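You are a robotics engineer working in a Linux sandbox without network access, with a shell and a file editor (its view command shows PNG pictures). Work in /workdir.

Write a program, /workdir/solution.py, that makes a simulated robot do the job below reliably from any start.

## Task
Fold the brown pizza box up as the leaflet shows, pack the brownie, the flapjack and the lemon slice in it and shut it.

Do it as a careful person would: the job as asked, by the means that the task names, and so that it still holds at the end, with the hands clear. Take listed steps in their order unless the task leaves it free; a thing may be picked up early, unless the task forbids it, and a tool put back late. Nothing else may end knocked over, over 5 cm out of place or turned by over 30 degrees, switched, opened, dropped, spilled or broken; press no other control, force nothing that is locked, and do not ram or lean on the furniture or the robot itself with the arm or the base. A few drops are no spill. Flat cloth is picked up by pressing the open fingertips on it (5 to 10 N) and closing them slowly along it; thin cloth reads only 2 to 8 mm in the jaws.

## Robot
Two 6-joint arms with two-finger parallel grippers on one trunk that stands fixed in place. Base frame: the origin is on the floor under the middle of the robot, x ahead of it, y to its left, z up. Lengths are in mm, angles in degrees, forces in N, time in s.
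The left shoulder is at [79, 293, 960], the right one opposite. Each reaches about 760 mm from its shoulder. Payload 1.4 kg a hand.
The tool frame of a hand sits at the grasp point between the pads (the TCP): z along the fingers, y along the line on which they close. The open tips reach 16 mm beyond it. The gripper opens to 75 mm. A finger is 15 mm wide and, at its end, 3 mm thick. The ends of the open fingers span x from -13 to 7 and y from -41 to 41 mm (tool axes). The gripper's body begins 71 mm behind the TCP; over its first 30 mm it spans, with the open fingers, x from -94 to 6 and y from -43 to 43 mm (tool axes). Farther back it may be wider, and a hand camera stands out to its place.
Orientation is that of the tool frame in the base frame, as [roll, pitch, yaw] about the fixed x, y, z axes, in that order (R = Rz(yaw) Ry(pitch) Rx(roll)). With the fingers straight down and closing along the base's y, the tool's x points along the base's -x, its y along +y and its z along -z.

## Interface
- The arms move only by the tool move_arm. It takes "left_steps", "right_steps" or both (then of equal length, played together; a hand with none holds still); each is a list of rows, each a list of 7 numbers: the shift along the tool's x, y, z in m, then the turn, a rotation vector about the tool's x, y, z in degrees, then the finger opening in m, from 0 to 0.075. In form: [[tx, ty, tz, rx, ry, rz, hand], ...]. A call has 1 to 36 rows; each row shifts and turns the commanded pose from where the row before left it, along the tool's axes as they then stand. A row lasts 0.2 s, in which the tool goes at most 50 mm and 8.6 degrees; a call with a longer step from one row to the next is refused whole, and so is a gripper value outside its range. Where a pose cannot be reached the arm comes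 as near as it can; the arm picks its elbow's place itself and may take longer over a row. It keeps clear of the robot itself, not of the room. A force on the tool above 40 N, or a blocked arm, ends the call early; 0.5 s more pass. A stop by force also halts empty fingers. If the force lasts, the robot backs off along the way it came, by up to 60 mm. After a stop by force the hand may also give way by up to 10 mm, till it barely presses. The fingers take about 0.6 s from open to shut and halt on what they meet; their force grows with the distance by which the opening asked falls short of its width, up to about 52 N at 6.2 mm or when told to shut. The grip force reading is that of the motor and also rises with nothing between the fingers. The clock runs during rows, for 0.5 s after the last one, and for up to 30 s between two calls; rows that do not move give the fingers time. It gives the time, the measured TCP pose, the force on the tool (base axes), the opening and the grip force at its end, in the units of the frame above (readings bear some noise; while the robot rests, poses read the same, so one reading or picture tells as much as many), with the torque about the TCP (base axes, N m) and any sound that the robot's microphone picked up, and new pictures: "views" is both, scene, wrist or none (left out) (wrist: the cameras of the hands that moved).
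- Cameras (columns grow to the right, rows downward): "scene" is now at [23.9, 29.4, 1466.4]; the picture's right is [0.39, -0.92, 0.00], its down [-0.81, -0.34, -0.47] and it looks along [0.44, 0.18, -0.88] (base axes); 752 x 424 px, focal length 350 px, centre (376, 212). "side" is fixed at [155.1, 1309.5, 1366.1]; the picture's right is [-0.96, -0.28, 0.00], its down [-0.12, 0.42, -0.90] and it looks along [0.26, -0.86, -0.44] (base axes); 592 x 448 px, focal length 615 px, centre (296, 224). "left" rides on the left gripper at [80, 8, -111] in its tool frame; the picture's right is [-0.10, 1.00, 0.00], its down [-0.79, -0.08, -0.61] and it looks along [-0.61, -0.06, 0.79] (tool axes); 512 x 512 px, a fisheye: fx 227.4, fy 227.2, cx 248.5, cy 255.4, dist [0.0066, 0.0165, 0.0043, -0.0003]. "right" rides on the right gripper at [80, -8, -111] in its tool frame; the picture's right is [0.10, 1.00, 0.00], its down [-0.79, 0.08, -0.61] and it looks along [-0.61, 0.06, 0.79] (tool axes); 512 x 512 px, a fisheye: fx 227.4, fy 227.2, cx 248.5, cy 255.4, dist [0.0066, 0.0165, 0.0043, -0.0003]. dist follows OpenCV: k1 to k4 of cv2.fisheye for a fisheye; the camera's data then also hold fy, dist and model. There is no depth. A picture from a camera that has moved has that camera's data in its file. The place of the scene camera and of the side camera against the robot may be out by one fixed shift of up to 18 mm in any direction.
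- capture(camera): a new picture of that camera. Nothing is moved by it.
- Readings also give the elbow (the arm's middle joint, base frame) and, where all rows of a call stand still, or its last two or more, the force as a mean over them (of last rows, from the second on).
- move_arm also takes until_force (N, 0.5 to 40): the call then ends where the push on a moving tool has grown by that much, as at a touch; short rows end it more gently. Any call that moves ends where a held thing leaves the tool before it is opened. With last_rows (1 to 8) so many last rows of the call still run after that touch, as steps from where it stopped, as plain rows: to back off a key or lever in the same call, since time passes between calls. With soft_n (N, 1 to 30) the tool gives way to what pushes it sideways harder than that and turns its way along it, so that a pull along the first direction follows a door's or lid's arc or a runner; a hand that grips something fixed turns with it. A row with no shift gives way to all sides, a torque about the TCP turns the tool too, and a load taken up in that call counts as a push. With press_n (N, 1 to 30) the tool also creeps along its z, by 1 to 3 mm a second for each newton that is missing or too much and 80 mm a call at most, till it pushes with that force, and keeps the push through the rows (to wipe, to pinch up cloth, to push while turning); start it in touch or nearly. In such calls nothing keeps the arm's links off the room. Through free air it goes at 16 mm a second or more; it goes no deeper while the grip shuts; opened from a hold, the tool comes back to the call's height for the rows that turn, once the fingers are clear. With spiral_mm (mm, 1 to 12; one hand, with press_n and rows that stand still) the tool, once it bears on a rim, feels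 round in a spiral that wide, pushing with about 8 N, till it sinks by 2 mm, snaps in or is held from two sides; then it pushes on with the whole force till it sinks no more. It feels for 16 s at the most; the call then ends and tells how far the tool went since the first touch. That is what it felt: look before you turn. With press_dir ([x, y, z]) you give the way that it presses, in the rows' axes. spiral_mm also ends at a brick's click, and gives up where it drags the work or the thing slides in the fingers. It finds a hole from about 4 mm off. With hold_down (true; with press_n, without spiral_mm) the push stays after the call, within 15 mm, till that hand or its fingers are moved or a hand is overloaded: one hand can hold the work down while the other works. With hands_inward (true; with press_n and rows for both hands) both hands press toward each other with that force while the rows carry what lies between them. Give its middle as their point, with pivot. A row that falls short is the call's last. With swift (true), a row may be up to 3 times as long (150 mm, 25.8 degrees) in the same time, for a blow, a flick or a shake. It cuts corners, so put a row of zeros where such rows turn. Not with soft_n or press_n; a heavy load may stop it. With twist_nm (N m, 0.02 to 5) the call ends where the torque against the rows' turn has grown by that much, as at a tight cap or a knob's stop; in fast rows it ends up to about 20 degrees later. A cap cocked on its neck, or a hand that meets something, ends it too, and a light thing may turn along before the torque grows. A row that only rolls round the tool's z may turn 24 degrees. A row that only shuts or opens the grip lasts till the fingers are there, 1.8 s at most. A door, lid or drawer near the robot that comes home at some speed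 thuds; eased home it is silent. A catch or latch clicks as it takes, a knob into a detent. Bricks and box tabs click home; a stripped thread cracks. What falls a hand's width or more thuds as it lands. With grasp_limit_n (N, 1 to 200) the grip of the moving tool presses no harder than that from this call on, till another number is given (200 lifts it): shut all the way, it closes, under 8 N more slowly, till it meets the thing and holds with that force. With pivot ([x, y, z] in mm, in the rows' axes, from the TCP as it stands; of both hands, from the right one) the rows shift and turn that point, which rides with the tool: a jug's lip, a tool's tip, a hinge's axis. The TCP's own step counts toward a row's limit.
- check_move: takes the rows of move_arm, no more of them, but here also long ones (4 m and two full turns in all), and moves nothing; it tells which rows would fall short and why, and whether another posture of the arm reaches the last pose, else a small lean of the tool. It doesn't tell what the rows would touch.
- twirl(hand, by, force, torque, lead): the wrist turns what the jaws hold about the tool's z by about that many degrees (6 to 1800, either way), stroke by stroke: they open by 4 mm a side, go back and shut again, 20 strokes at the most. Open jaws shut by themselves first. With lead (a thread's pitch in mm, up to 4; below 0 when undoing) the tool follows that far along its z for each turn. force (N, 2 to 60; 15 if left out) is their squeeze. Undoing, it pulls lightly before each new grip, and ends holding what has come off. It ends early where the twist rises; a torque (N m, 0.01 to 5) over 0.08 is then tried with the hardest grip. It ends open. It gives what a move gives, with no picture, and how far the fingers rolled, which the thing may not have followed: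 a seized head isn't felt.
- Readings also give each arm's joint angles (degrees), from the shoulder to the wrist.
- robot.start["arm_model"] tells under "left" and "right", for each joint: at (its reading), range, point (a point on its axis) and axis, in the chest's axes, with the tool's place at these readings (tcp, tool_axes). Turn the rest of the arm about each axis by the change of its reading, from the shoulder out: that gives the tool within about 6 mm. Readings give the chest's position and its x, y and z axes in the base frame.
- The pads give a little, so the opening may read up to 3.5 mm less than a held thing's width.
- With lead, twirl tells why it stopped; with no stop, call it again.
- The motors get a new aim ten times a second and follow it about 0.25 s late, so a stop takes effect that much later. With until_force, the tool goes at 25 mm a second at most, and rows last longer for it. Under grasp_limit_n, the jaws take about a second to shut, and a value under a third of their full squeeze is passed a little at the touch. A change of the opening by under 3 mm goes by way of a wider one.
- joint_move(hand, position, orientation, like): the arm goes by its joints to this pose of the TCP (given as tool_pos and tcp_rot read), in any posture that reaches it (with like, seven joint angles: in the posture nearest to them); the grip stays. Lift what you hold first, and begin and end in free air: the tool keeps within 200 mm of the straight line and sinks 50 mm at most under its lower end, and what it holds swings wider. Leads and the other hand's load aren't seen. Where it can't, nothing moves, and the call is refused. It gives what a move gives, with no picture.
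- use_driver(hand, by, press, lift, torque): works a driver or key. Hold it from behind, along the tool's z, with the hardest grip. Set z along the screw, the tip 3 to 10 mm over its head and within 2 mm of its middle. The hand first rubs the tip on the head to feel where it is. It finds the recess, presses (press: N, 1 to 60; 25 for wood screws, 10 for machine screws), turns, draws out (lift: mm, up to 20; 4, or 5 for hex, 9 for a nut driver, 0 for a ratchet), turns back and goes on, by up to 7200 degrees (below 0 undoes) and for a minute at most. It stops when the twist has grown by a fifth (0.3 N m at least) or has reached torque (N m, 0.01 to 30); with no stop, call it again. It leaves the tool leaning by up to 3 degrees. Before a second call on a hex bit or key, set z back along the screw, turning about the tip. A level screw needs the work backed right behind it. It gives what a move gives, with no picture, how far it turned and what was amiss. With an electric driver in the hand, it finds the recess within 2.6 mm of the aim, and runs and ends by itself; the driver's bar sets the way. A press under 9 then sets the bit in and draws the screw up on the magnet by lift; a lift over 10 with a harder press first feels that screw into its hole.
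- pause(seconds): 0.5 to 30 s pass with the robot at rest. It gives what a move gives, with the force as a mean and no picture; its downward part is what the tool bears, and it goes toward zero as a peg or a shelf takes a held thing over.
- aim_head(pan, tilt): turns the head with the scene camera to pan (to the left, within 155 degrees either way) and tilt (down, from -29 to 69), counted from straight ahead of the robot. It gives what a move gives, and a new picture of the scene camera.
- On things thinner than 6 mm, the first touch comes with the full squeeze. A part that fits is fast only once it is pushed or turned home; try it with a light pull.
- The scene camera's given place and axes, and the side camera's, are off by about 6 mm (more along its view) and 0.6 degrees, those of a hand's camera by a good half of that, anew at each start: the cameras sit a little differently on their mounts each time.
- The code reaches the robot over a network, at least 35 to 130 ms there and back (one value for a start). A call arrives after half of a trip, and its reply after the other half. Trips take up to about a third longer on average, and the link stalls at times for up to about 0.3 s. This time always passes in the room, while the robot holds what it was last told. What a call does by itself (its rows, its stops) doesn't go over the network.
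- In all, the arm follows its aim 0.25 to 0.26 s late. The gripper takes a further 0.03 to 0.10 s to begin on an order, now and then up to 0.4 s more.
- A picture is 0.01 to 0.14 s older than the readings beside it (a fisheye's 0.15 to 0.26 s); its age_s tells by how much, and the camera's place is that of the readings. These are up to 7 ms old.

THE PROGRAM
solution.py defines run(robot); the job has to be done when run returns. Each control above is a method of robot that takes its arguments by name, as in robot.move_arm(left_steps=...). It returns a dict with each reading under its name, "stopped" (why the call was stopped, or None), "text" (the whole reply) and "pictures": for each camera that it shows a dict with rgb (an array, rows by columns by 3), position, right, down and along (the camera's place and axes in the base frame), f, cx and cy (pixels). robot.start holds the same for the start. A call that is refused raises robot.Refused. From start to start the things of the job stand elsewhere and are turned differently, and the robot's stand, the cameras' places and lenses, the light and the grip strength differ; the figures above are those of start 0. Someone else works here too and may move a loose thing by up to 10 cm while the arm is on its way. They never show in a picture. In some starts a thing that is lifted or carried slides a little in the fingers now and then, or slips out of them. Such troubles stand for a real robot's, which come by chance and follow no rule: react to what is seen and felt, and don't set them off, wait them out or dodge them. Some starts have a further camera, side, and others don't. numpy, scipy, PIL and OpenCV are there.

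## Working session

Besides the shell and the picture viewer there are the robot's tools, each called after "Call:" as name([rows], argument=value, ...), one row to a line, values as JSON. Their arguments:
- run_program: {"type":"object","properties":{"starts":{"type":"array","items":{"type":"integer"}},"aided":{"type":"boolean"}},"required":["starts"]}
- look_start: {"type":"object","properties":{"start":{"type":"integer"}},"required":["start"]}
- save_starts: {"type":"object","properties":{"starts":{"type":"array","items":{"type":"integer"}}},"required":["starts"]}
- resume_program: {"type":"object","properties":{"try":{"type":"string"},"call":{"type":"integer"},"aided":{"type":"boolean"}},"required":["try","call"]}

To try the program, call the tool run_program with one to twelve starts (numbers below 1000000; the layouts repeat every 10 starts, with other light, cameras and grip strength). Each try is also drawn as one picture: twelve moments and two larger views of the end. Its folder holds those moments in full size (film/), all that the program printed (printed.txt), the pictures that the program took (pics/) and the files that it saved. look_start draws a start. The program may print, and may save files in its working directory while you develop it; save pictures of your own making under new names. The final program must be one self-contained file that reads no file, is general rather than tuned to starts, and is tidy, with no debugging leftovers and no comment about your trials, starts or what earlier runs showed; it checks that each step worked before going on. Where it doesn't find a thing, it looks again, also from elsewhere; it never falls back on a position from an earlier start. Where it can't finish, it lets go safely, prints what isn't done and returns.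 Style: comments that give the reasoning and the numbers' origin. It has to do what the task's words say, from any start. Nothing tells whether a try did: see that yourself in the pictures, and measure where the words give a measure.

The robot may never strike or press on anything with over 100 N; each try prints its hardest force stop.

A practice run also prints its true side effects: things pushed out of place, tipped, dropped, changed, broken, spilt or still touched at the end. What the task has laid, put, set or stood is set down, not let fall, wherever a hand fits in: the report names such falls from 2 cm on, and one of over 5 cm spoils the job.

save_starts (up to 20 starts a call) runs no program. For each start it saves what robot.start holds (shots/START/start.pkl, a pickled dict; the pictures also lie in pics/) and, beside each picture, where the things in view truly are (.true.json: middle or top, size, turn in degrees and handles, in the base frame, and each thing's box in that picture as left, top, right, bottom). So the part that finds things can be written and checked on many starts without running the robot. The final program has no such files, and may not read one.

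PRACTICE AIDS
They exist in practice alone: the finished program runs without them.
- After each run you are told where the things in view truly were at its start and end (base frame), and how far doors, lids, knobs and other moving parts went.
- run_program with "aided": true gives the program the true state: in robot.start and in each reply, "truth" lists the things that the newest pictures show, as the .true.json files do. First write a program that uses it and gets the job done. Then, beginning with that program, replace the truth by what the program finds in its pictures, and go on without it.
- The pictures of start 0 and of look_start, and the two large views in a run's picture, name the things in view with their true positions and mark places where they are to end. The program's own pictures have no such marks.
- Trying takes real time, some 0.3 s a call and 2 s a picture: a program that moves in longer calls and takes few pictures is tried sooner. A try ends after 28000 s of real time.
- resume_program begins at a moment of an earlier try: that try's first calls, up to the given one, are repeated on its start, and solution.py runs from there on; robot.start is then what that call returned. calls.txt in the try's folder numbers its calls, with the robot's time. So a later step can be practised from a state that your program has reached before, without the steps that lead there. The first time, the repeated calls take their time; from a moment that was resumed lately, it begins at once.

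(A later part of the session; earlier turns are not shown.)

```bash
cd /workdir/dev; cat d_job0.py; cat e.py; cat z_dev.py; cat ../mk
```

```text
# ---------------------------------------------------------------- looking about

def heading(deg):
    return vec(cosd(deg), sind(deg), 0)


def outward(hand, p):
    return unit((np.asarray(p) - (60, 300 * SIDE[hand], 0)) * (1, 1, 0))


def hand_axes(hand, p, out=0.0, aside=0.0, roll=0.0):
    """Fingers down at p, leaning away from the shoulder by `out`, to the left by `aside`, and rolled."""
    e = outward(hand, p)
    z = np.tan(np.radians(out)) * e + np.tan(np.radians(aside)) * np.cross(UP, e) - UP
    return frame(z, -e) @ turn(UP * roll)


# Postures for the survey, spread over those of the work: the tip's place from the blank's middle
# (ahead, toward the hand's own side, up), then the hand's lean, lean aside and roll.
POSTURES = ((-60, 60, 150, 5, 0, 0), (-20, -10, 100, 30, -20, 50), (-40, 100, 110, 10, 20, -50),
            (20, 40, 90, 35, 20, 0), (-80, 20, 90, -5, -15, -20), (-50, -30, 120, 25, 10, 60), (0, 0, 200, 5, 0, 0))


class Eyes(Body):
    """Adds the cameras, and what they have shown."""

    def __init__(self, robot):
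        super().__init__(robot)
        self.box, self.cakes = None, {}
        self.scene = None              # the scene camera's pose, once it has been checked against the hands'
        self.sightings, self.places, self.tips = [], [], {h: [] for h in HANDS}

    def hand_view(self, hand):
        """A picture from a hand's camera, placed by what is known of the arm's faults."""
        arm = self.arms[hand]
        view = View(self.call('capture', camera=hand)['pictures'][hand])
        _, _, p, R = links(hand, arm.q)
        view.mount = R.T @ (view.p - p), R.T @ view.R
        p, R = arm.mount(arm.q, arm.way, arm.fault)
        view.p, view.R, view.tool = p + R @ view.mount[0], R @ view.mount[1], (p, R)
        keep(self, view, hand)   #D
        return view

    def scene_view(self):
        view = View(self.call('capture', camera='scene')['pictures']['scene'])
        view.p, view.R = self.scene or (view.p, view.R)
        keep(self, view, 'scene')   #D
        return view

    def park_way(self, hand):
        p = vec(270, 430 * SIDE[hand], 960)
        return Way(p, hand_axes(hand, p, 5), speed=45, free=True)

    def park(self, *hands):
        self.move(**{h: self.park_way(h) for h in hands})

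    def look_way(self, hand, p, out=5.0, aside=0.0, roll=0.0):
        """Open fingers over p, so that the camera sees what lies there; nearer and more aslant if need be."""
        for lean in np.arange(out, 60, 2):
            R = hand_axes(hand, p, lean, aside, roll)
            if self.arms[hand].solve(p, R)[1] > 14:
                break
            p = p - 8 * outward(hand, p)
        return Way(p, R, 75, speed=45, free=True)

    def find_blank(self):
        """The flat blank in the scene camera's picture. The head turns only if it is not there."""
        for turned in (None, (25, 55), (-10, 55), (8, 45)):
            if turned:
                self.call('aim_head', pan=turned[0], tilt=turned[1])
                self.scene = None
            view = self.scene_view()
            blank, score = search(Box(480, 150, 0), view, vec(220, 320), np.arange(-60, 61, 5))
            if score > 0.35:
                return refine(blank, [view], {'place': (20, 20, 10)}, (4, 2, 1.5)), view
        raise Failed('the flat box is nowhere to be seen')

    def sight(self, hand, way):
        """Looks at the blank from one posture and notes where that puts the camera and the fingers."""
        arm = self.arms[hand]
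        self.move(**{hand: way}, rest=2)
        view = self.hand_view(hand)
        tip = tip_offset(view, *view.tool, arm.opening)
        if tip is not None:
            self.tips[hand].append(tip)
        blank = search(self.box, view, vec(75, 75), np.arange(-12, 13, 3))[0]
        info = fit_camera(view, blank, 20, 6, (22, 14, 8, 5, 3))
        LOG(hand, 'tip', tip, 'fit', info is not None)   #D
        if info is not None:
            # A picture's own scatter (half a pixel), and what the arm's model cannot follow.
            spread = np.linalg.inv(info) * 0.25 + np.diag(vec(0.4, 0.4, 0.4, 0.1, 0.1, 0.1) ** 2)
            self.sightings.append((hand, arm.q.copy(), arm.way.copy(), view.mount, len(self.places) - 1,
                                   (blank.local(view.p), blank.R.T @ view.R), np.linalg.inv(np.linalg.cholesky(spread))))

    def survey(self, postures):
        """Each hand looks at the flat blank, whose shape is known, from several postures. That gives the
        arms' faults, and then the scene camera's. It counts only if the blank lay still meanwhile."""
        self.park(*HANDS)
        self.box = self.find_blank()[0]
        for _ in range(3):
            self.places.append(self.box.place)
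            old = len(self.sightings)
            for hand, s in SIDE.items():
                for x, y, z, out, aside, roll in postures:
                    self.sight(hand, self.look_way(hand, self.box.at(0, 0, z) + (x, s * y, 0), out, s * aside, s * roll))
                p, R = self.arms[hand].aim
                self.move(**{hand: [Way(p + 40 * UP, R), self.park_way(hand)]})
            self.box, view = self.find_blank()
            if self.box.distance(self.places[-1]) > 3:
                del self.sightings[old:]
            elif all(sum(s[0] == h for s in self.sightings) > 1 and self.tips[h] for h in HANDS):
                break
        else:
            raise Failed('the hand cameras do not find the flat box')
        self.places = calibrate(self.arms, self.places, self.sightings)
        for hand, arm in self.arms.items():
            # The pads' rounded ends reach 2 mm beyond the corner that the camera sees.
            arm.fingers = np.median(self.tips[hand], 0) + 2 * UP
            arm.aim = arm.pose(arm.aim_q + PLAY * arm.way)
        self.box.place = self.places[-1]
        if fit_camera(view, self.box, 15, 0.8, (12, 6, 3, 2)) is not None:
            self.scene = view.p, view.R
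        self.edge, self.end = table_edges(view)
        gauge(self)   #D

    def fit_box(self, views, unsure=()):
        """The box as the pictures show it, or None. `unsure` are creases that may stand at any angle."""
        best, most = None, 0
        found = search(self.box, views[0], vec(130, 130), np.arange(-24, 25, 4))[0]
        for box in [found] if self.box.distance(found.place) < 8 else [self.box, found]:
            box = refine(box, views, {'place': (10, 10, 5)}, (8, 4))
            for name in unsure:
                box = scan(box, views, name, np.arange(0, 125, 3), family(name))
            # The roll holds the sides and the ears; till then they may give, as the back and the lid do after it.
            loose = ('back', 'lid') if box.angles['front'] > 80 else [n for n in CREASES if abs(box.angles[n]) > 5]
            box = refine(box, views, {'place': (5, 5, 3), **dict.fromkeys(loose, 3.0), **dict.fromkeys(unsure, 5.0)}, (4, 2, 1.5))
            hits, count = agreement(box, views)
            LOG('   fit', round(hits), count)   #D
            if hits > max(most, 0.4 * count, 40):
                best, most = box, hits
        return best

    def look(self, *unsure, hand='left'):
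        """Looks down on the box, from elsewhere if that does not show it, and takes over what is seen."""
        for shift in ((0, 0, 0), (-50, 50 * SIDE[hand], 20), (-50, -50, 20)):
            self.move(**{hand: self.look_way(hand, self.box.at(0, 25 * SIDE[hand], 195) + shift)}, rest=2)
            view = self.hand_view(hand)
            box = self.fit_box([view], unsure)
            if box:
                self.box = box
                versus(self, 'look')   #D
                self.park(hand)
                return view
        raise Failed('the box is not where it was')

    def seen_in(self, view):
        """The box, with its creases as they are known, where a picture shows it; the old one if that fits better."""
        seen = refine(search(self.box, view, vec(130, 130), np.arange(-24, 25, 6))[0], [view], {'place': (10, 10, 5)}, (8, 4, 2))
        near = refine(self.box, [view], {'place': (6, 6, 3)}, (8, 4, 2))
        LOG('   confirm', seen.place - self.box.place, near.place - self.box.place, [round(agreement(b, [view])[0]) for b in (seen, near, self.box)])   #D
        return max((self.box, near, seen), key=lambda box: agreement(box, [view])[0])

    def confirm(self, hand):
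        """A last look from just above: someone may have moved the box while the hand was on its way.
        The two hands' cameras may disagree by 8 mm or so, which is no cause for alarm."""
        seen = self.seen_in(self.hand_view(hand))
        if self.box.distance(seen.place) > 15:
            self.box = seen
            raise Failed('the box has been moved')
        return seen

    def withdraw(self):
        """Both hands let go and rise clear of the box, toward their own shoulders. Where one is in the
        other's way, that one goes on the second round."""
        for hand in HANDS * 2:
            arm = self.arms[hand]
            p, R = arm.pose()
            if np.linalg.norm(p - self.park_way(hand).p) < 20:
                continue
            rise = [Way(p + z * UP - 0.2 * z * outward(hand, p), R, speed=20) for z in range(20, 121, 20)]
            try:
                if 1.5 < arm.opening < 12:
                    self.move(**{hand: Way(p, R, 40)}, rest=3)
                self.move(**{hand: [w for w in rise if w.p[2] < TABLE + 220 and arm.solve(w.p, R)[1] > 5] + [self.park_way(hand)]})
            except (Failed, self.robot.Refused) as why:
                print('drawing the %s hand back: %s' % (hand, why))

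    def insist(self, what, done, step, check, tries=4):
        """Does a step, looks, and does it again until the look shows that it has worked."""
        for _ in range(tries):
            if done():
                return
            try:
                step()
            except (Failed, self.robot.Refused) as why:
                print('%s: %s; trying again' % (what, why))
                LOG('!!', what, why)   #D
                self.withdraw()
            check()
        if not done():
            raise Failed(what + ' did not work')


def run(robot):
    j = make(Packer, robot)
    def start():
        j.park(*HANDS); j.call('aim_head', pan=8, tilt=58); j.survey(POSTURES[:3]); mark(j, 'S1')
    def second():
        j.bring(*j.sides_place()); j.survey(POSTURES); mark(j, 'A')
    def front():
        j.roll_front(); j.look(); mark(j, 'I')
    stages = [start, j.clear_cakes, second, j.fold_sides, j.fold_ears, front, j.raise_back, j.fold_lid_edges, j.pack, j.shut]
    try:
        for k, stage in enumerate(stages):
            if k >= getattr(j, 'stage', 0):
                j.stage = k; stage(); j.stage = k + 1; mark(j, 'K%d' % (k + 1))
    except Exception:
        LOG(traceback.format_exc()[-900:])


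import pickle, base64, traceback, time
np.set_printoptions(precision=1, suppress=True, linewidth=220, legacy='1.25')
_log = None
def LOG(*a):
    global _log
    if _log is None: _log = open('log.txt', 'w')
    print(*[round(float(x), 1) if isinstance(x, (float, np.floating)) else vec(*x) if isinstance(x, tuple) else x for x in a], file=_log, flush=True)
TRUE_NAMES = {'left side': 'side-', 'right side': 'side+', 'left front ear': 'front ear-', 'right front ear': 'front ear+',
              'left back ear': 'back ear-', 'right back ear': 'back ear+', 'front wall': 'front', 'wall top': 'top',
              'inner wall': 'inner', 'back wall': 'back', 'lid': 'lid', 'lid flap': 'flap', 'left lid wing': 'wing-', 'right lid wing': 'wing+'}
class Counted:
    def __init__(s, robot, n):
        s._r, s.n, s.start, s.Refused, s.truth, s.fresh, s.truths = robot, n, robot.start, robot.Refused, {}, set(), {}
        s.take(robot.start)
    def take(s, r):
        if r.get('truth'):
            s.fresh = set()
            for t in r['truth']:
                n = t['name'].replace('brown pizza box', '').strip() or 'box'
                n = TRUE_NAMES.get(n, n); s.truth[n] = t; s.fresh.add(n)
    def __getattr__(s, k):
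        f = getattr(s._r, k)
        def g(**a):
            r = f(**a); s.n += 1; s.take(r); s.pic = r.get('pictures')
            ex = [l for l in r['text'].split('\n') if not l.startswith(('left_', 'right_', 'time_s', 'chest', 'head', 'left joints', 'right joints'))]
            ex = [l for l in ex if not l.startswith('stops so far')]
            if ex and k == 'move_arm': LOG('   #', s.n, ex)
            return r
        return g
FILM = False
def show(j, tag='', cam=None):
    """logs the truth"""
    r = j.robot
    if not FILM: return
    if cam: j.call('capture', camera=cam)
    b = r.truth.get('box')
    LOG('T', r.n, tag, b and (b['centre'], b['yaw'], b['tilt']).__repr__(), {n: round(t['now']) for n, t in r.truth.items() if 'now' in t and n in r.fresh and abs(t['now']) > .5})
def where(j, h, tag=''):
    a = j.arms[h]
    LOG(' ', j.robot.n, tag, h[0], 'at', j.box.local(a.pose()[0]), 'miss', j.miss(h) @ j.box.R, 'F', a.force @ j.box.R, 'gap', a.opening)
def plain(v):
    if isinstance(v, (Arm, Thing)): return ('OBJ', type(v).__name__, plain(v.__dict__))
    if isinstance(v, dict): return {k: plain(x) for k, x in v.items()}
    return v
def obj(v):
    if isinstance(v, tuple) and len(v) == 3 and isinstance(v[0], str) and v[0] == 'OBJ':
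        o = object.__new__(globals()[v[1]]); o.__dict__.update(obj(v[2])); return o
    if isinstance(v, dict): return {k: obj(x) for k, x in v.items()}
    return v
def mark(j, name):
    d = {k: v for k, v in j.__dict__.items() if k not in ('robot', 'last')}
    pickle.dump((j.robot.n, plain(d), j.robot.truth), open('mark_%s.pkl' % name.replace(' ', '_'), 'wb'))
    LOG('== MARK', name, 'call', j.robot.n, 't', j.last['time_s'])
def keep(j, view, cam):
    r = j.robot
    pickle.dump((cam, view.p, view.R, {k: cv2.imencode('.png', np.ascontiguousarray(v))[1] if k == 'rgb' else v for k, v in r.pic[cam].items()}, plain(j.box), plain(j.cakes), {n: r.truth[n] for n in r.fresh}, getattr(j, 'gauge', None)), open('view_%03d.pkl' % r.n, 'wb'))
def gauge(j):
    t = j.robot.truth.get('box')
    if t:
        j.gauge = (j.box.place.copy(), vec(*t['centre'][:2], t['yaw']))
        LOG('gauge', j.gauge[0] - j.gauge[1], 'edges', j.edge, j.end, 'scene', j.scene is not None, 'fingers', *[a.fingers for a in j.arms.values()])
def true_place(g, t):
    a, b = g
    return vec(*(a[:2] + turn(UP * (a[2] - b[2]))[:2, :2] @ (t['centre'][:2] - b[:2])), t['yaw'] + a[2] - b[2])
def versus(j, tag, cake=None):
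    r = j.robot
    if cake is not None:
        e = (cake.place - true_place(j.gauge, r.truth[cake.name]) + (0, 0, 90)) if cake.name in r.fresh else None
        LOG('V', r.n, tag, cake.name, cake.place, 'err', None if e is None else vec(e[0], e[1], e[2] % 180 - 90)); return
    LOG('V', r.n, tag, j.box.place, 'err', j.box.place - true_place(j.gauge, r.truth['box']) if 'box' in r.fresh else None,
        ' '.join('%s %.0f/%s' % (n.replace('back ear', 'be').replace('front ear', 'fe'), a, round(r.truth[n]['now']) if n in r.fresh else '') for n, a in j.box.angles.items() if abs(a) > 1 or n in r.fresh and abs(r.truth[n]['now']) > 1))
def make(cls, robot):
    if RESUME is None: return cls(Counted(robot, 0))
    n, d, truth = pickle.loads(base64.b64decode(RESUME))
    j = cls(Counted(robot, n)); j.__dict__.update(obj(d))
    if 'longer' in d: j.edge, j.end, j.gauge = 245, -360, (vec(415 - 5.3, 106.6, .65), vec(415, 100, 0))
    j.robot.truth = {**truth, **j.robot.truth}
    return j
def fingers(j, h, tag):
    a = j.arms[h]; p, R = a.pose(); b = j.box; o = R[:, 1] * a.opening / 2
    LOG('  ', j.robot.n, tag, 'grip', j.last[h + '_grasp_force'], 'gap', a.opening, 'tips', b.local(p - o), b.local(p + o), 'F', a.force @ b.R)
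#!/usr/bin/env python3
# mk [-r RUN MARK] files... : joins dev files into solution.py
import sys,pickle,base64,py_compile,glob
a=sys.argv[1:]; res=None
if a[0]=='-r':
    f=glob.glob(f'/workdir/runs/{a[1]}*/mark_{a[2]}.pkl')[0]; b=open(f,'rb').read(); res=base64.b64encode(b).decode(); print('resume',f.split('/')[3],'call',pickle.loads(b)[0]); a=a[3:]
s=''.join(open('/workdir/dev/'+f).read() for f in ['a_core.py','b_box.py','c_see.py','d_job0.py']+a[:-1]+['z_dev.py']+a[-1:])
s+='\nRESUME = %r\n'%res
open('/workdir/solution.py','w').write(s); py_compile.compile('/workdir/solution.py',doraise=True)
```

```bash
cd /workdir/dev; cat f_fold.py
```

```text
# ---------------------------------------------------------------- folding the base

def fold_axes(box, name, lean, flip=1, pitch=0.0):
    """Jaws across a crease, fingers square to the parent panel, then leaning the way that it folds."""
    _, A, _, N = crease(box, name)
    return turn(A * lean) @ frame(-N, A * flip) @ turn((0, pitch, 0))


def lowest(R, gap=0.0):
    """How far the lowest corner of the fingers' ends lies below their middle."""
    return max(-(R @ vec(x, y, 0))[2] for x in (-6, 7) for y in (-gap / 2 - 3, gap / 2 + 3))


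class Flap:
    """Poses of shut fingers at the free edge of a flap that swings up about a crease of the base."""

    def __init__(self, box, name, length, along, flip, pitch=0.0):
        self.box, self.name, self.length, self.flip, self.pitch = box, name, length, flip, pitch
        self.C, self.A, self.O, _ = crease(box, name, along)
        self.force = 245 / length
        self.under = min(length / 5.5, 25)

    def way(self, angle, tilt, under=0.0, off=0.0, z=0.0, inward=0.0, fold=0.0, down=0.0, **more):
        d = turn(self.A * angle) @ self.O
        n = np.cross(self.A, d)
        p = self.C + self.length * d - FACE * n - under * (UP if angle < 90 else d) + (off + 3) * self.O + z * UP
        pitch = self.pitch * min((p[2] - TABLE) / 85, 1)
        return Way(p, fold_axes(self.box, self.name, tilt, self.flip, pitch), 0, push=fold * n - inward * d - down * UP, **more)


class Folder(Eyes):
    def least_lean(self, hand, points, roll=0.0, aside=0.0):
        """The least lean from the shoulder at which a hand gets to all the points with room to spare."""
        for lean in np.arange(0, 61, 2.0):
            if all(self.arms[hand].solve(p, hand_axes(hand, p, lean, aside, roll))[1] > 14 for p in points):
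                return lean
        raise Failed('the %s hand cannot reach %s' % (hand, np.round(points[0])))

    def slide(self, goal, press=8.0):
        start = self.box.place
        goal = goal + np.clip(0.25 * (goal - start), (-5, -5, -5), (5, 5, 5))
        boxes = [Box(*place) for place in np.linspace(start, goal, int(self.box.distance(goal) / 8) + 2)]
        hover, come, drag, leave = {}, {}, {}, {}
        for hand, spot in (('left', (8, 128, FACE)), ('right', (-40, -170, FACE))):
            points = [b.at(*spot) for b in boxes]
            lean = self.least_lean(hand, [p + 80 * UP for p in points])
            axes = [hand_axes(hand, p, lean) for p in points]
            points = [p + lowest(R) * UP for p, R in zip(points, axes)]
            hover[hand] = Way(points[0] + 80 * UP, axes[0], 0, free=True)
            come[hand] = [Way(points[0] + 8 * UP, axes[0], speed=20), Way(points[0], axes[0], speed=4), Way(points[0], axes[0], push=-press * UP)]
            drag[hand] = [Way(p, R, push=press * (0.45 * unit(p - o) - UP)) for p, o, R in zip(points[1:], points, axes[1:])]
            drag[hand].append(Way(points[-1], axes[-1], push=-press * UP))
            leave[hand] = [Way(points[-1], axes[-1]), Way(points[-1] + 90 * UP, axes[-1])]
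        self.move(**hover, rest=2)
        self.confirm('left')
        self.move(**come)
        self.move(**drag, rest=2)
        self.box.place = goal
        for h in HANDS: where(self, h, 'slid')   #D
        self.move(**leave)
        self.park('right')

    def bring(self, *goal):
        self.insist('sliding the box', lambda: self.box.distance(goal) < 12, lambda: self.slide(vec(*goal)), self.look, 5)

    def hold(self, hand, spot, out, aside=0.0, roll=0.0, press=16.0, gap=0.0):
        """Pins the blank to the table with the fingers' ends."""
        p = self.box.at(*spot, FACE)
        R = hand_axes(hand, p, out, aside, roll)
        p = p + lowest(R, gap) * UP
        self.move(**{hand: Way(p + 85 * UP, R, gap, free=True)}, rest=2)
        self.confirm(hand)
        self.move(**{hand: [Way(p + 8 * UP, R, speed=25), Way(p, R, speed=4), Way(p, R, push=-press * UP)]})
        self.pin = hand, p, R, press

    def brace(self, force):
        """The pinning hand's order for taking a sideways force as well."""
        hand, p, R, press = self.pin
        return {hand: Way(p, R, push=force - press * UP)}

    def unpin(self):
        hand, p, R, _ = self.pin
        self.move(**{hand: [Way(p, R), Way(p + 85 * UP, R)]})
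        self.park(hand)

    def bears(self, hand, flap):
        """Whether the fingers still push on the flap: once they slip off, the arm catches up with its order."""
        arm = self.arms[hand]
        LOG('   bears', (links(hand, arm.q)[2] - links(hand, arm.told)[2]) @ flap.O)   #D
        return (links(hand, arm.q)[2] - links(hand, arm.told)[2]) @ flap.O > 8

    def back_off(self, hand, flap):
        p, R = self.arms[hand].pose()
        self.move(**{hand: [Way(p, R), Way(p + 25 * UP, R), flap.way(0, 0, off=12, z=p[2] - TABLE + 25)]}, **self.brace(0 * UP))

    def lift_edge(self, hand, flap, end, until, rise, shove=9.5):
        """Runs the fingers' ends along the table into the edge of a flat flap, and draws the edge up by friction."""
        way = end.way
        self.move(**{hand: [way(0, 7, off=9, z=70, free=True), way(0, 7, off=9, z=8, speed=20)]})
        self.settle(hand, within=2)
        self.move(**{hand: [way(0, 7, off=8, speed=4), way(0, 7, off=8, down=3), way(0, 7, down=3, inward=1, speed=4)]}, rest=0)
        self.move(**{hand: way(0, 7, down=2.5, inward=shove)}, **self.brace(shove / 3 * flap.O))
        where(self, hand, 'engaged')   #D
        self.move(**{hand: [way(t, 7, z=min(t / 2, rise), inward=shove, fold=0.8 * end.force * min(t / 12, 0.9 + t / 180))
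                            for t in np.linspace(0, until, 15)[1:]]})
        where(self, hand, 'lifted'); show(self, 'lifted', hand)   #D
        if self.bears(hand, flap):
            angle = np.degrees(np.arcsin(min((self.arms[hand].pose()[0] - end.C)[2] / end.length, 1)))
            self.move(**{hand: [way(angle, 7, fold=0.4 * end.force), way(angle / 2, 3, off=12)]}, **self.brace(0 * UP))
        else:
            self.back_off(hand, flap)

    def scoop(self, hand, flap, end, until, rise, lifted):
        """Gets a flat flap up to about 55 degrees. Friction on its edge lifts `end`, the flap or its last
        part, far enough for a crease to take a set; then the fingers come again, behind the edge."""
        way, inward = flap.way, 2.5 + 0.85 * flap.force
        for attempt in range(4):
            if lifted and not attempt:
                self.move(**{hand: way(0, -5, off=10, z=70, free=True)})
            else:
                self.lift_edge(hand, flap, end, until, rise)
            self.move(**{hand: [way(0, -5, off=10, z=10, speed=15), way(0, -5, off=8, down=1, speed=5), way(0, -5, down=1, speed=6),
                                way(0, -5, down=1, inward=inward)]}, **self.brace(0.4 * inward * flap.O))
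            where(self, hand, 'under'); show(self, '', hand)   #D
            self.move(**{hand: [way(t, -5, min(flap.under, t), inward=inward * np.interp(t, (20, 45), (1, 0.6)),
                                    fold=flap.force * np.clip((t - 9) / 15, 0, 1)) for t in range(6, 55, 4)]})
            where(self, hand, 'second'); show(self, 'second', hand)   #D
            if self.bears(hand, flap):
                return
            self.back_off(hand, flap)
        raise Failed('the %s would not come up' % flap.name)

    def push_home(self, hand, toward, most):
        """Pushes harder until the tip has got as far as it was told to. The arm gives about 5 mm a newton."""
        arm = self.arms[hand]
        (p, R), push, more = arm.aim, arm.push[:3], 0
        for _ in range(4):
            short = -self.miss(hand) @ toward
            if short < 1.5 or more >= most:
                break
            more = min(more + 0.3 + 0.2 * short, most)
            self.move(**{hand: Way(p, R, push=push + more * toward)})

    def raise_side(self, name, hand, along, flip, pin):
        flap, first = Flap(self.box, name, 53.2, along, flip), self.box.angles[name]
        way = flap.way
        self.move(**{hand: way(0, 5, off=12, z=100, free=True)})
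        self.hold(*pin)
        if first < 40:
            self.scoop(hand, flap, flap, 42, 4, first > 9)
        else:
            self.move(**{hand: [way(first, -5, 8, off=18, z=40), way(first, -5, 8, off=18, speed=15)]})
        self.move(**{hand: [way(t, -5, 8, inward=max(0, (75 - t) / 10), fold=4.6) for t in np.arange(max(first, 60), 125, 8)]})
        where(self, hand, 'over'); show(self, 'over', hand)   #D
        self.move(**{hand: [way(t, -5, 8, fold=4.6 + (t - 122) / 25) for t in range(130, 149, 6)]}, **self.brace(1.5 * flap.O))
        self.push_home(hand, turn(flap.A * 238) @ flap.O, 4)
        where(self, hand, 'home'); show(self, 'home', hand)   #D
        self.call('pause', seconds=10)
        self.move(**{hand: [way(t, -5, 8, fold=(t - 80) / 20) for t in (135, 115, 95)] + [way(80, -5, 5, off=8), way(80, -2, off=8, z=50)]},
                  **self.brace(0 * UP))
        self.park(hand)
        self.unpin()
        # Its ears have been bent outward a little, against the table.
        self.box.angles.update({name: 87, 'front ear' + name[-1]: -8, 'back ear' + name[-1]: -8})

    def sides_place(self):
        """Turned so that each hand gets at one side; the near side's edge needs the table under it."""
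        return max(417, self.edge + 95), 130, 38

    def fold_sides(self):
        for name, how in (('side-', ('right', -72, 1, ('left', (8, -72), 27, -27, -23))),
                          ('side+', ('left', 70, -1, ('right', (-2, 70), 28, -3, -95)))):
            def step():
                self.bring(*self.sides_place())
                self.raise_side(name, *how)
            self.insist('raising a side', lambda: self.box.angles[name] > 82, step, lambda: self.look(name))
            mark(self, name)   #D

    def push_ear(self, hand, name, roll, until=143):
        C, A, O, N = crease(self.box, name)
        C = C + A * (TABLE + 20 - C[2]) / A[2]
        R = hand_axes(hand, C, self.least_lean(hand, [C + 50 * turn(A * t) @ O + 40 * UP for t in (-30, 30, 90, 145)], roll), 0, roll)
        outer = -np.sign(R[:, 1] @ N)
        corners = [R @ vec(7, outer * y, -h) for h in (0, 28) for y in (15, 18 + 0.27 * h)]

        def way(angle, force=0.0, z=0.0, **more):
            d = turn(A * angle) @ O
            n = np.cross(A, d)
            r = np.interp(angle, (30, 90), (48, 43))
            return Way(C + r * d - (max(n @ c for c in corners) + FACE) * n - (d @ corners[0]) * d + z * UP, R, 30, push=force * n, **more)
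        first = self.box.angles[name] - 16
        self.move(**{hand: [way(first, z=50, free=True), way(first, z=40)]})
        self.settle(hand, within=2)
        self.move(**{hand: [way(first, speed=15)] + [way(t, np.clip((t - first - 12) / 8, 0, 1.8)) for t in np.linspace(first + 10, until, 19)]})
        where(self, hand, name); show(self, '', hand)   #D
        self.call('pause', seconds=8)
        self.move(**{hand: [way(until - 25, 1), way(95), way(65), way(65, z=55)]})

    def stand_corner(self, hand, name, roll):
        """Folding an ear pushes its side outward; a push on their corner stands it up again."""
        C, A, O, N = crease(self.box, name)
        inward = unit(N * (1, 1, 0))
        p = C + A * (TABLE + 20 - C[2]) / A[2] + 20 * UP - 6 * O - 7 * inward
        R = hand_axes(hand, p, self.least_lean(hand, [p - 18 * inward + 40 * UP], roll), 0, roll)
        self.move(**{hand: [Way(p - 18 * inward + 35 * UP, R, 0, free=True), Way(p - 18 * inward, R, speed=20), Way(p, R, speed=8),
                            Way(p + 5 * inward, R, push=3.5 * inward)]}, rest=4)
        where(self, hand, 'nudge'); show(self, '', hand)   #D
        self.move(**{hand: [Way(p - 15 * inward, R), Way(p - 15 * inward + 40 * UP, R)]})

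    def fold_ears(self):
        for end, hand, rolls, pin in (('back ear', 'left', (-75, -100), ('right', (0, -82), 27)),
                                      ('front ear', 'right', (90, 100), ('left', (0, 75), 20))):
            def amiss():
                return [(s, roll) for s, roll in zip('+-', rolls) if self.box.angles[end + s] < 75 or self.box.angles['side' + s] < 83]

            def step():
                self.bring(*EARS_PLACE)
                self.hold(*pin, press=19, gap=70)
                for s, roll in amiss():
                    if self.box.angles[end + s] < 75:
                        self.push_ear(hand, end + s, roll)
                    self.stand_corner(hand, end + s, roll)
                self.park(hand)
                self.unpin()
            self.insist('folding the ears in', lambda: not amiss(), step, lambda: self.look(end + '+', end + '-'))
            mark(self, end)   #D

    def clicks(self):
        return self.heard.count('click')

    def roll_front(self):
        self.bring(*EARS_PLACE)
        self.hold('left', (0, 50), 10, gap=70)
        flap = Flap(self.box, 'front', 111, -12, 1, -15)
        self.scoop('right', flap, Flap(self.box, 'inner', 51.1, -12, 1), 50, 9, False)
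        self.move(right=[flap.way(t, -5, 20, inward=max(0, (80 - t) / 10), fold=2.0) for t in range(60, 91, 6)])
        where(self, 'right', 'up'); show(self, 'up', 'right'); mark(self, 'G')   #D
        self.roll_over(flap)

    def roll_over(self, flap):
        C, A, O, arm = flap.C, flap.A, flap.O, self.arms['right']

        def way(t):
            d, n = turn(A * t) @ UP, turn(A * t) @ -O
            lead = C + WALL * UP + 6.9 * turn(A * t / 2) @ UP + 37 * d - FACE * n
            tilt = np.interp(t, (0, 60, 90, 120, 160), (-5, -25, -25, -14, 0))
            inward = turn(A * tilt) @ -O
            lead = lead - np.interp(t, (70, 110), (3, 0)) * inward
            gap = max(((C - lead) @ O + FACE) / cosd(tilt) + np.interp(t, (10, 45, 88, 115), (0, 15, 15, 0)), 0)
            push = np.interp(t, (0, 15), (2, 5.2)) * (max(cosd(t), 0.1) * -O - 1.15 * sind(t) * UP)
            return Way(lead - gap / 2 * inward, fold_axes(self.box, 'front', tilt, 1, flap.pitch * np.interp(t, (60, 150), (1, 0.5))), gap, push=push)
        for part in np.array_split(np.arange(7.5, 151, 7.5), 5):
            self.move(right=[way(t) for t in part])
            if part[-1] > 80:
                self.push_home('right', -UP, 8)
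            fingers(self, 'right', part[-1]); show(self, '', 'right')   #D
            if part[-1] == 90:
                self.unpin()
        p, R = arm.pose()[0], way(180).R
        p = p + O * ((C - p) @ O - 9)
        p[2] = TABLE + 7
        self.move(right=Way(p, R, 20, speed=4, push=-9 * UP), rest=2)
        fingers(self, 'right', 'low'); show(self, '', 'right')   #D
        p = p + 4 * O
        self.move(right=[Way(p, R, 20), Way(p, R, 0)], rest=6)
        fingers(self, 'right', 'squeezed'); show(self, '', 'right'); mark(self, 'H')   #D
        self.box.angles.update({'front': 90, 'top': 78, 'inner': 102}, **{n: 90 for n in CREASES if 'side' in n or 'ear' in n})
        self.lock_roll()

    def lock_roll(self):
        """Begins with the roll in the jaws, which tells exactly where it is. The shut fingers are then
        set across its top and bear down till both tabs have clicked into their slots."""
        p, R = self.arms['right'].pose()
        top, Y = vec(*p[:2], TABLE + 58), self.box.R[:, 1]
        across = frame(-UP, -Y)
        self.move(right=Way(p, R, 45), rest=3)
        self.move(right=[Way(top + 25 * UP, R), Way(top + 25 * UP + Y, across, 0), Way(top + 8 * UP + Y, across)])
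        self.settle('right', within=1)
        self.move(right=[Way(top + Y, across, speed=3), Way(top + Y, across, push=-4 * UP)])
        fingers(self, 'right', 'on top')   #D
        top = self.arms['right'].pose()[0]
        for force in (12, 19, 25):
            if self.clicks() < 2 or force == 12:
                self.move(right=Way(top, across, push=-force * UP), rest=6)
                self.hand_view('right'); fingers(self, 'right', force); LOG('      top', self.robot.truth.get('top', {}).get('now'), self.clicks())   #D
        self.move(right=[Way(top, across), Way(top + 60 * UP, across)])
        self.park('right')


EARS_PLACE = (415, 112, 2)
```

```bash
cd /workdir/dev; cat g_lid.py
```

```text
# ---------------------------------------------------------------- the lid

class Lidder(Folder):
    holding = False

    def wall_way(self, z, **more):
        """The right hand's pose over the rolled wall."""
        return Way(self.box.at(-10, -93.2, z), self.box.R @ frame(-UP, (-1, 0, 0)) @ turn((0, -18, 0)), **more)

    def take_wall(self, z=18.5):
        if self.holding:
            return
        self.move(right=self.wall_way(110, gap=45, free=True), rest=2)
        self.box = self.confirm('right')
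        self.move(right=self.wall_way(66))
        self.settle('right', within=2)
        self.move(right=self.wall_way(z, speed=15))
        self.settle('right', within=1.5)
        self.move(right=self.wall_way(z, gap=0), rest=4)
        fingers(self, 'right', 'wall')   #D
        if not 5 < self.arms['right'].opening < 12:
            raise Failed('the fingers did not get the front wall')
        self.holding = True

    def leave_wall(self):
        p, R = self.arms['right'].aim
        self.move(right=Way(p, R, 35), rest=3)
        self.move(right=Way(p + 70 * UP, R))
        self.holding = False

    def withdraw(self):
        if self.holding and self.box.rock:
            self.carry(*self.box.place)
        self.holding = False
        super().withdraw()

    def carried(self, place, rock, **more):
        """The right hand's pose once it has taken the box to a place."""
        (p, R), box = self.arms['right'].aim, self.box.moved(place).rocked(rock)
        return Way(box.at(*self.box.local(p)), box.R @ self.box.R.T @ R, **more)

    def carry(self, *place, rock=0.0):
        """Slides the box by its front wall, and rocks it forward to bring the lid higher."""
        box = self.box
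        n = int(max(box.distance(place) / 12, abs(rock - box.rock) / 2)) + 2
        self.move(right=[self.carried(x[:3], x[3]) for x in np.linspace((*box.place, box.rock), (*place, rock), n)[1:]])
        self.box = box.moved(place).rocked(rock)

    def high_way(self, x, y):
        """The left hand above the half-raised lid."""
        p = vec(x, y, 1030)
        return Way(p, hand_axes('left', p, 32), 75, free=True)

    def look_at_lid(self, *unsure):
        """Sees the lid from the side, with the left hand's camera."""
        for x, y in ((330, 290), (350, 340), (330, 230)):
            self.move(left=self.high_way(x, y), rest=2)
            box = self.fit_box([self.hand_view('left')], unsure)
            if box:
                self.box = box
                versus(self, 'lid')   #D
                return
        raise Failed('the lid is not where it was')

    def raise_lid(self):
        box = self.box

        def way(back, lid, off=0.0, **more):
            edge, P = box.moved(back=back, lid=lid).point('flap', 0, 378.8, -FACE)
            tilt = np.clip(back + lid - 85, -45, -5)
            R = fold_axes(box, 'back', tilt, -1, -20)
            down = turn(box.R[:, 0] * tilt) @ -UP
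            return Way(edge + 25 * (down if back + lid < 80 else -P[:, 1]) + (off + 6) * np.cross(box.R[:, 0], down), R, 0, **more)
        back, lid = max(box.angles['back'], 6), box.angles['lid']
        first, out = way(back, lid, speed=15), box.R[:, 1]
        level, rocked = (self.carried(box.place, rock, speed=5) for rock in (0, 7 if back < 8 else 0))
        self.move(left=[Way(first.p + 50 * out + 80 * UP, first.R, 0, free=True), Way(first.p + 50 * out, first.R)], right=rocked)
        self.move(left=first)
        self.move(left=[way(t, max(t / 6, lid)) for t in np.linspace(back, 90, 18)[1:]] + [way(90, t) for t in (20, 25)], right=level)
        where(self, 'left', 'lid up'); show(self, '', 'left')   #D
        self.call('pause', seconds=10)
        last = way(35, 8, 15)
        self.move(left=[way(t, t / 5) for t in range(80, 39, -10)] + [last, Way(last.p + 70 * UP, last.R)])

    def slope(self):
        return self.box.angles['back'] + self.box.angles['lid']

    def raise_back(self):
        def step():
            self.park('left')
            self.take_wall()
            self.carry(420, 95, 8)
            self.raise_lid()
            self.box.angles.update(back=36, lid=8)
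        self.insist('raising the back wall', lambda: self.slope() > 36, step, lambda: self.look_at_lid('back', 'lid'))
        mark(self, 'J')   #D

    def bend(self, way, come, first, until, rests):
        """Pinches a flap of the lid, turns it well past its place and holds it there till the crease has set."""
        self.move(left=[way(t, 48, 60, free=t == come[0]) for t in come])
        self.settle('left', within=2)
        self.move(left=way(first))
        self.move(left=way(first, gap=0), rest=4)
        fingers(self, 'left', 'pinched'); show(self, '', 'left')   #D
        if self.arms['left'].opening < 0.6:
            self.move(left=[way(first, gap=40), way(first, 48)])
            return False
        self.move(left=[way(t, twist=0.25) for t in np.linspace(first, until, 17)[1:]])
        fingers(self, 'left', 'over'); show(self, '', 'left')   #D
        self.call('pause', seconds=8)
        self.move(left=[way(t) for t in np.linspace(until, rests, 8)[1:]])
        self.move(left=way(rests, gap=38), rest=3)
        self.move(left=way(rests, 50))
        return True

    def fold_wing(self, name, slope, come):
        self.take_wall()
        self.carry(440, 30, 45, rock=np.clip(slope - self.slope(), 0, 18))
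        self.look_at_lid()
        box, first = self.box, self.box.angles[name]

        def way(t, out=0.0, gap=None, twist=0.0, **more):
            C, A, O, _ = crease(box, name, 55)
            along = box.point('lid', 0, 0)[1][:, 1]
            d = turn(A * t) @ O
            R = frame(-along * cosd(22) - d * sind(22), -d)
            return Way(C + 33 * d - out * R[:, 2], R, gap, twist=twist * A, **more)
        if self.bend(way, [t for t in come if t > first] + [first], first, 153, 90):
            box.angles[name] = 89

    def fold_flap(self):
        self.take_wall()
        self.carry(435, 95, -12, rock=np.clip(47 - self.slope(), 0, 10))
        self.look_at_lid()
        box, first = self.box, self.box.angles['flap'] + 10

        def way(t, out=0.0, gap=None, twist=0.0, **more):
            C, A, O, _ = crease(box.moved(back=box.angles['back'] - np.interp(t, (50, 110), (0, 10))), 'flap', -20)
            d = turn(A * t) @ O
            return Way(C + (16 + out) * d, frame(-d, -A) @ turn((0, -30, 0)), gap, twist=twist * A, **more)
        if self.bend(way, [first], first, 130, 70):
            box.angles['flap'] = 68

    def fold_lid_edges(self):
        for name, least, step in (('wing+', 75, lambda: self.fold_wing('wing+', 47, ())),
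                                  ('wing-', 75, lambda: self.fold_wing('wing-', 58, (75, 50, 25))), ('flap', 50, self.fold_flap)):
            self.insist('folding the lid\'s ' + name[:4], lambda: self.box.angles[name] > least, step, lambda: self.look_at_lid(name))
            mark(self, name)   #D

    def behind_lid(self, back, lid, off=0.0, force=0.0, **more):
        """The left fingers on the lid's outer face."""
        box = self.box
        p, P = box.moved(back=back, lid=lid).point('lid', 0, 149.5 + np.interp(back + lid, (95, 125), (158, 95)),
                                                   -FACE - np.interp(back + lid, (50, 85), (9, 2)) - off)
        tilt = np.interp(back + lid, (40, 90, 160), (-45, -38, -45))
        return Way(p, fold_axes(box, 'back', tilt, -1, -15), 0, push=force * P[:, 2], **more)

    def stop_way(self, tilt, z, gap, off=0.0):
        box = self.box
        R = fold_axes(box, 'back', tilt, -1, -18)
        return Way(box.at(-10, -98 - off, z) + gap / 2 * turn(box.R[:, 0] * tilt) @ box.R[:, 1], R, gap)

    def lower_lid(self):
        box, behind, stop = self.box, self.behind_lid, self.stop_way
        back, lid = box.angles['back'], box.angles['lid']
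        first = behind(back, lid, 25)
        self.move(left=[Way(first.p + 35 * box.R[:, 1] + 45 * UP, first.R, 0, free=True), first])
        self.move(left=[behind(t, lid + (t - back) / 6, force=min((t - back) / 10, 1.7)) for t in np.linspace(back, 90, 10)])
        where(self, 'left', 'up'); show(self, '', 'left')   #D
        # The right hand turns out of the lid's way about its outer finger, which stays as a stop.
        self.holding = False
        self.move(right=[stop(0, 27, 30), stop(5, 42, 36), stop(25, 44, 36), stop(48, 44, 36)])
        self.move(left=[behind(90, t, force=2.0) for t in np.linspace(lid + 15, 55, 6)])
        where(self, 'left', 'half'); show(self, '', 'right'); mark(self, 'N')   #D

    def tuck(self):
        box, stop = self.box, self.stop_way
        X, Y = box.R[:, 0], box.R[:, 1]
        right = self.arms['right']

        def astride(lid, flap, **more):
            """The right fingers astride the lid's front edge: one on the lid, one on the flap."""
            now = box.moved(back=90, lid=lid, flap=flap)
            upper = now.point('lid', 0, 333 - 30, -FACE - 1)[0]
            lower = now.point('flap', 0, 333 + 34, -FACE - 1)[0]
            return Way((upper + lower) / 2, frame(-np.cross(X, upper - lower), -X) @ turn((0, -22, 0)),
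                       np.linalg.norm(upper - lower), **more)
        self.move(right=[stop(48, 48, 36, 20), stop(45, 70, 50, 70)])
        self.move(left=self.behind_lid(90, 60, force=2.2))
        flap = box.angles['flap']
        w = astride(63, flap)
        self.move(right=[Way(w.p - 45 * w.R[:, 2] - 40 * Y, w.R, w.gap), Way(w.p - 30 * w.R[:, 2], w.R)])
        self.settle('right', within=2)
        self.hand_view('right')   #D
        self.move(right=astride(63, flap, speed=8, push=-1.2 * UP))
        fingers(self, 'right', 'astride'); show(self, '', 'right')   #D
        p, R = self.arms['left'].aim
        fence, F = box.at(0, 96.6 + FACE + 7, 25), fold_axes(box, 'back', -5, -1, -10)
        self.move(left=[Way(p + 30 * UP, R), Way(fence + 30 * Y + 70 * UP, F), Way(fence + 20 * Y, F), Way(fence, F, speed=6, push=-Y)])
        where(self, 'left', 'fence'); show(self, '', 'right'); mark(self, 'O')   #D
        fence, push, brace = self.arms['left'].pose()[0], -1.2 * UP, -Y
        steps = [(63, t) for t in np.linspace(flap, 118, 7)[1:]] + [(63, 118), (67, 118), (71, 116), (75, 113), (78, 110), (80, 108)]
        for lid, t in steps:
            self.move(right=astride(lid, t, push=push, speed=6), left=Way(fence, F, push=brace - (push @ Y) * Y))
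            LOG('   ', lid, round(t), 'push', push @ box.R, 'miss', self.miss('right') @ box.R, 'L', self.miss('left') @ box.R); show(self, '', 'right')   #D
            push = push - 0.7 * right.force_for(self.miss('right'))
            push = push * min(1, 13 / np.linalg.norm(push))
            brace = brace - 0.5 * self.arms['left'].force_for(self.miss('left'))
        fingers(self, 'right', 'in'); mark(self, 'P')   #D
        # The lower finger steps back; the upper one pushes the lid home.
        w = astride(81, 108)
        tip = w.p + w.gap / 2 * w.R[:, 1] * np.sign(w.R[:, 1] @ Y)
        R = fold_axes(box, 'back', 15, -1, -20)
        off = 28 * R[:, 1] * np.sign(R[:, 1] @ Y)
        self.move(right=Way(tip - off, R, 56, push=-3 * UP, speed=6), left=Way(fence, F, push=-2 * Y))
        fingers(self, 'right', 'free'); show(self, '', 'right')   #D
        tip[2] = TABLE + 56
        self.move(right=[Way(tip - off, R, push=-4 * UP, speed=6), Way(tip - off, R, push=-8 * UP)])
        fingers(self, 'right', 'home'); show(self, '', 'right')   #D
        self.call('pause', seconds=10)
        self.move(left=[Way(fence + 15 * Y, F), Way(fence + 25 * Y + 100 * UP, F)])
        self.move(right=[Way(tip - off, R), Way(tip - off + 100 * UP, R, speed=10)])
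        box.angles.update(back=90, lid=90, flap=90)

    def shut(self):
        def step():
            self.take_wall(27)
            self.carry(max(420, self.edge + 105), 90, 5)
            self.look_at_lid()
            self.lower_lid()
            self.tuck()
            self.park(*HANDS)
        self.insist('shutting the lid', lambda: self.slope() > 172, step, lambda: self.look_at_lid('back', 'lid'), 1)
```

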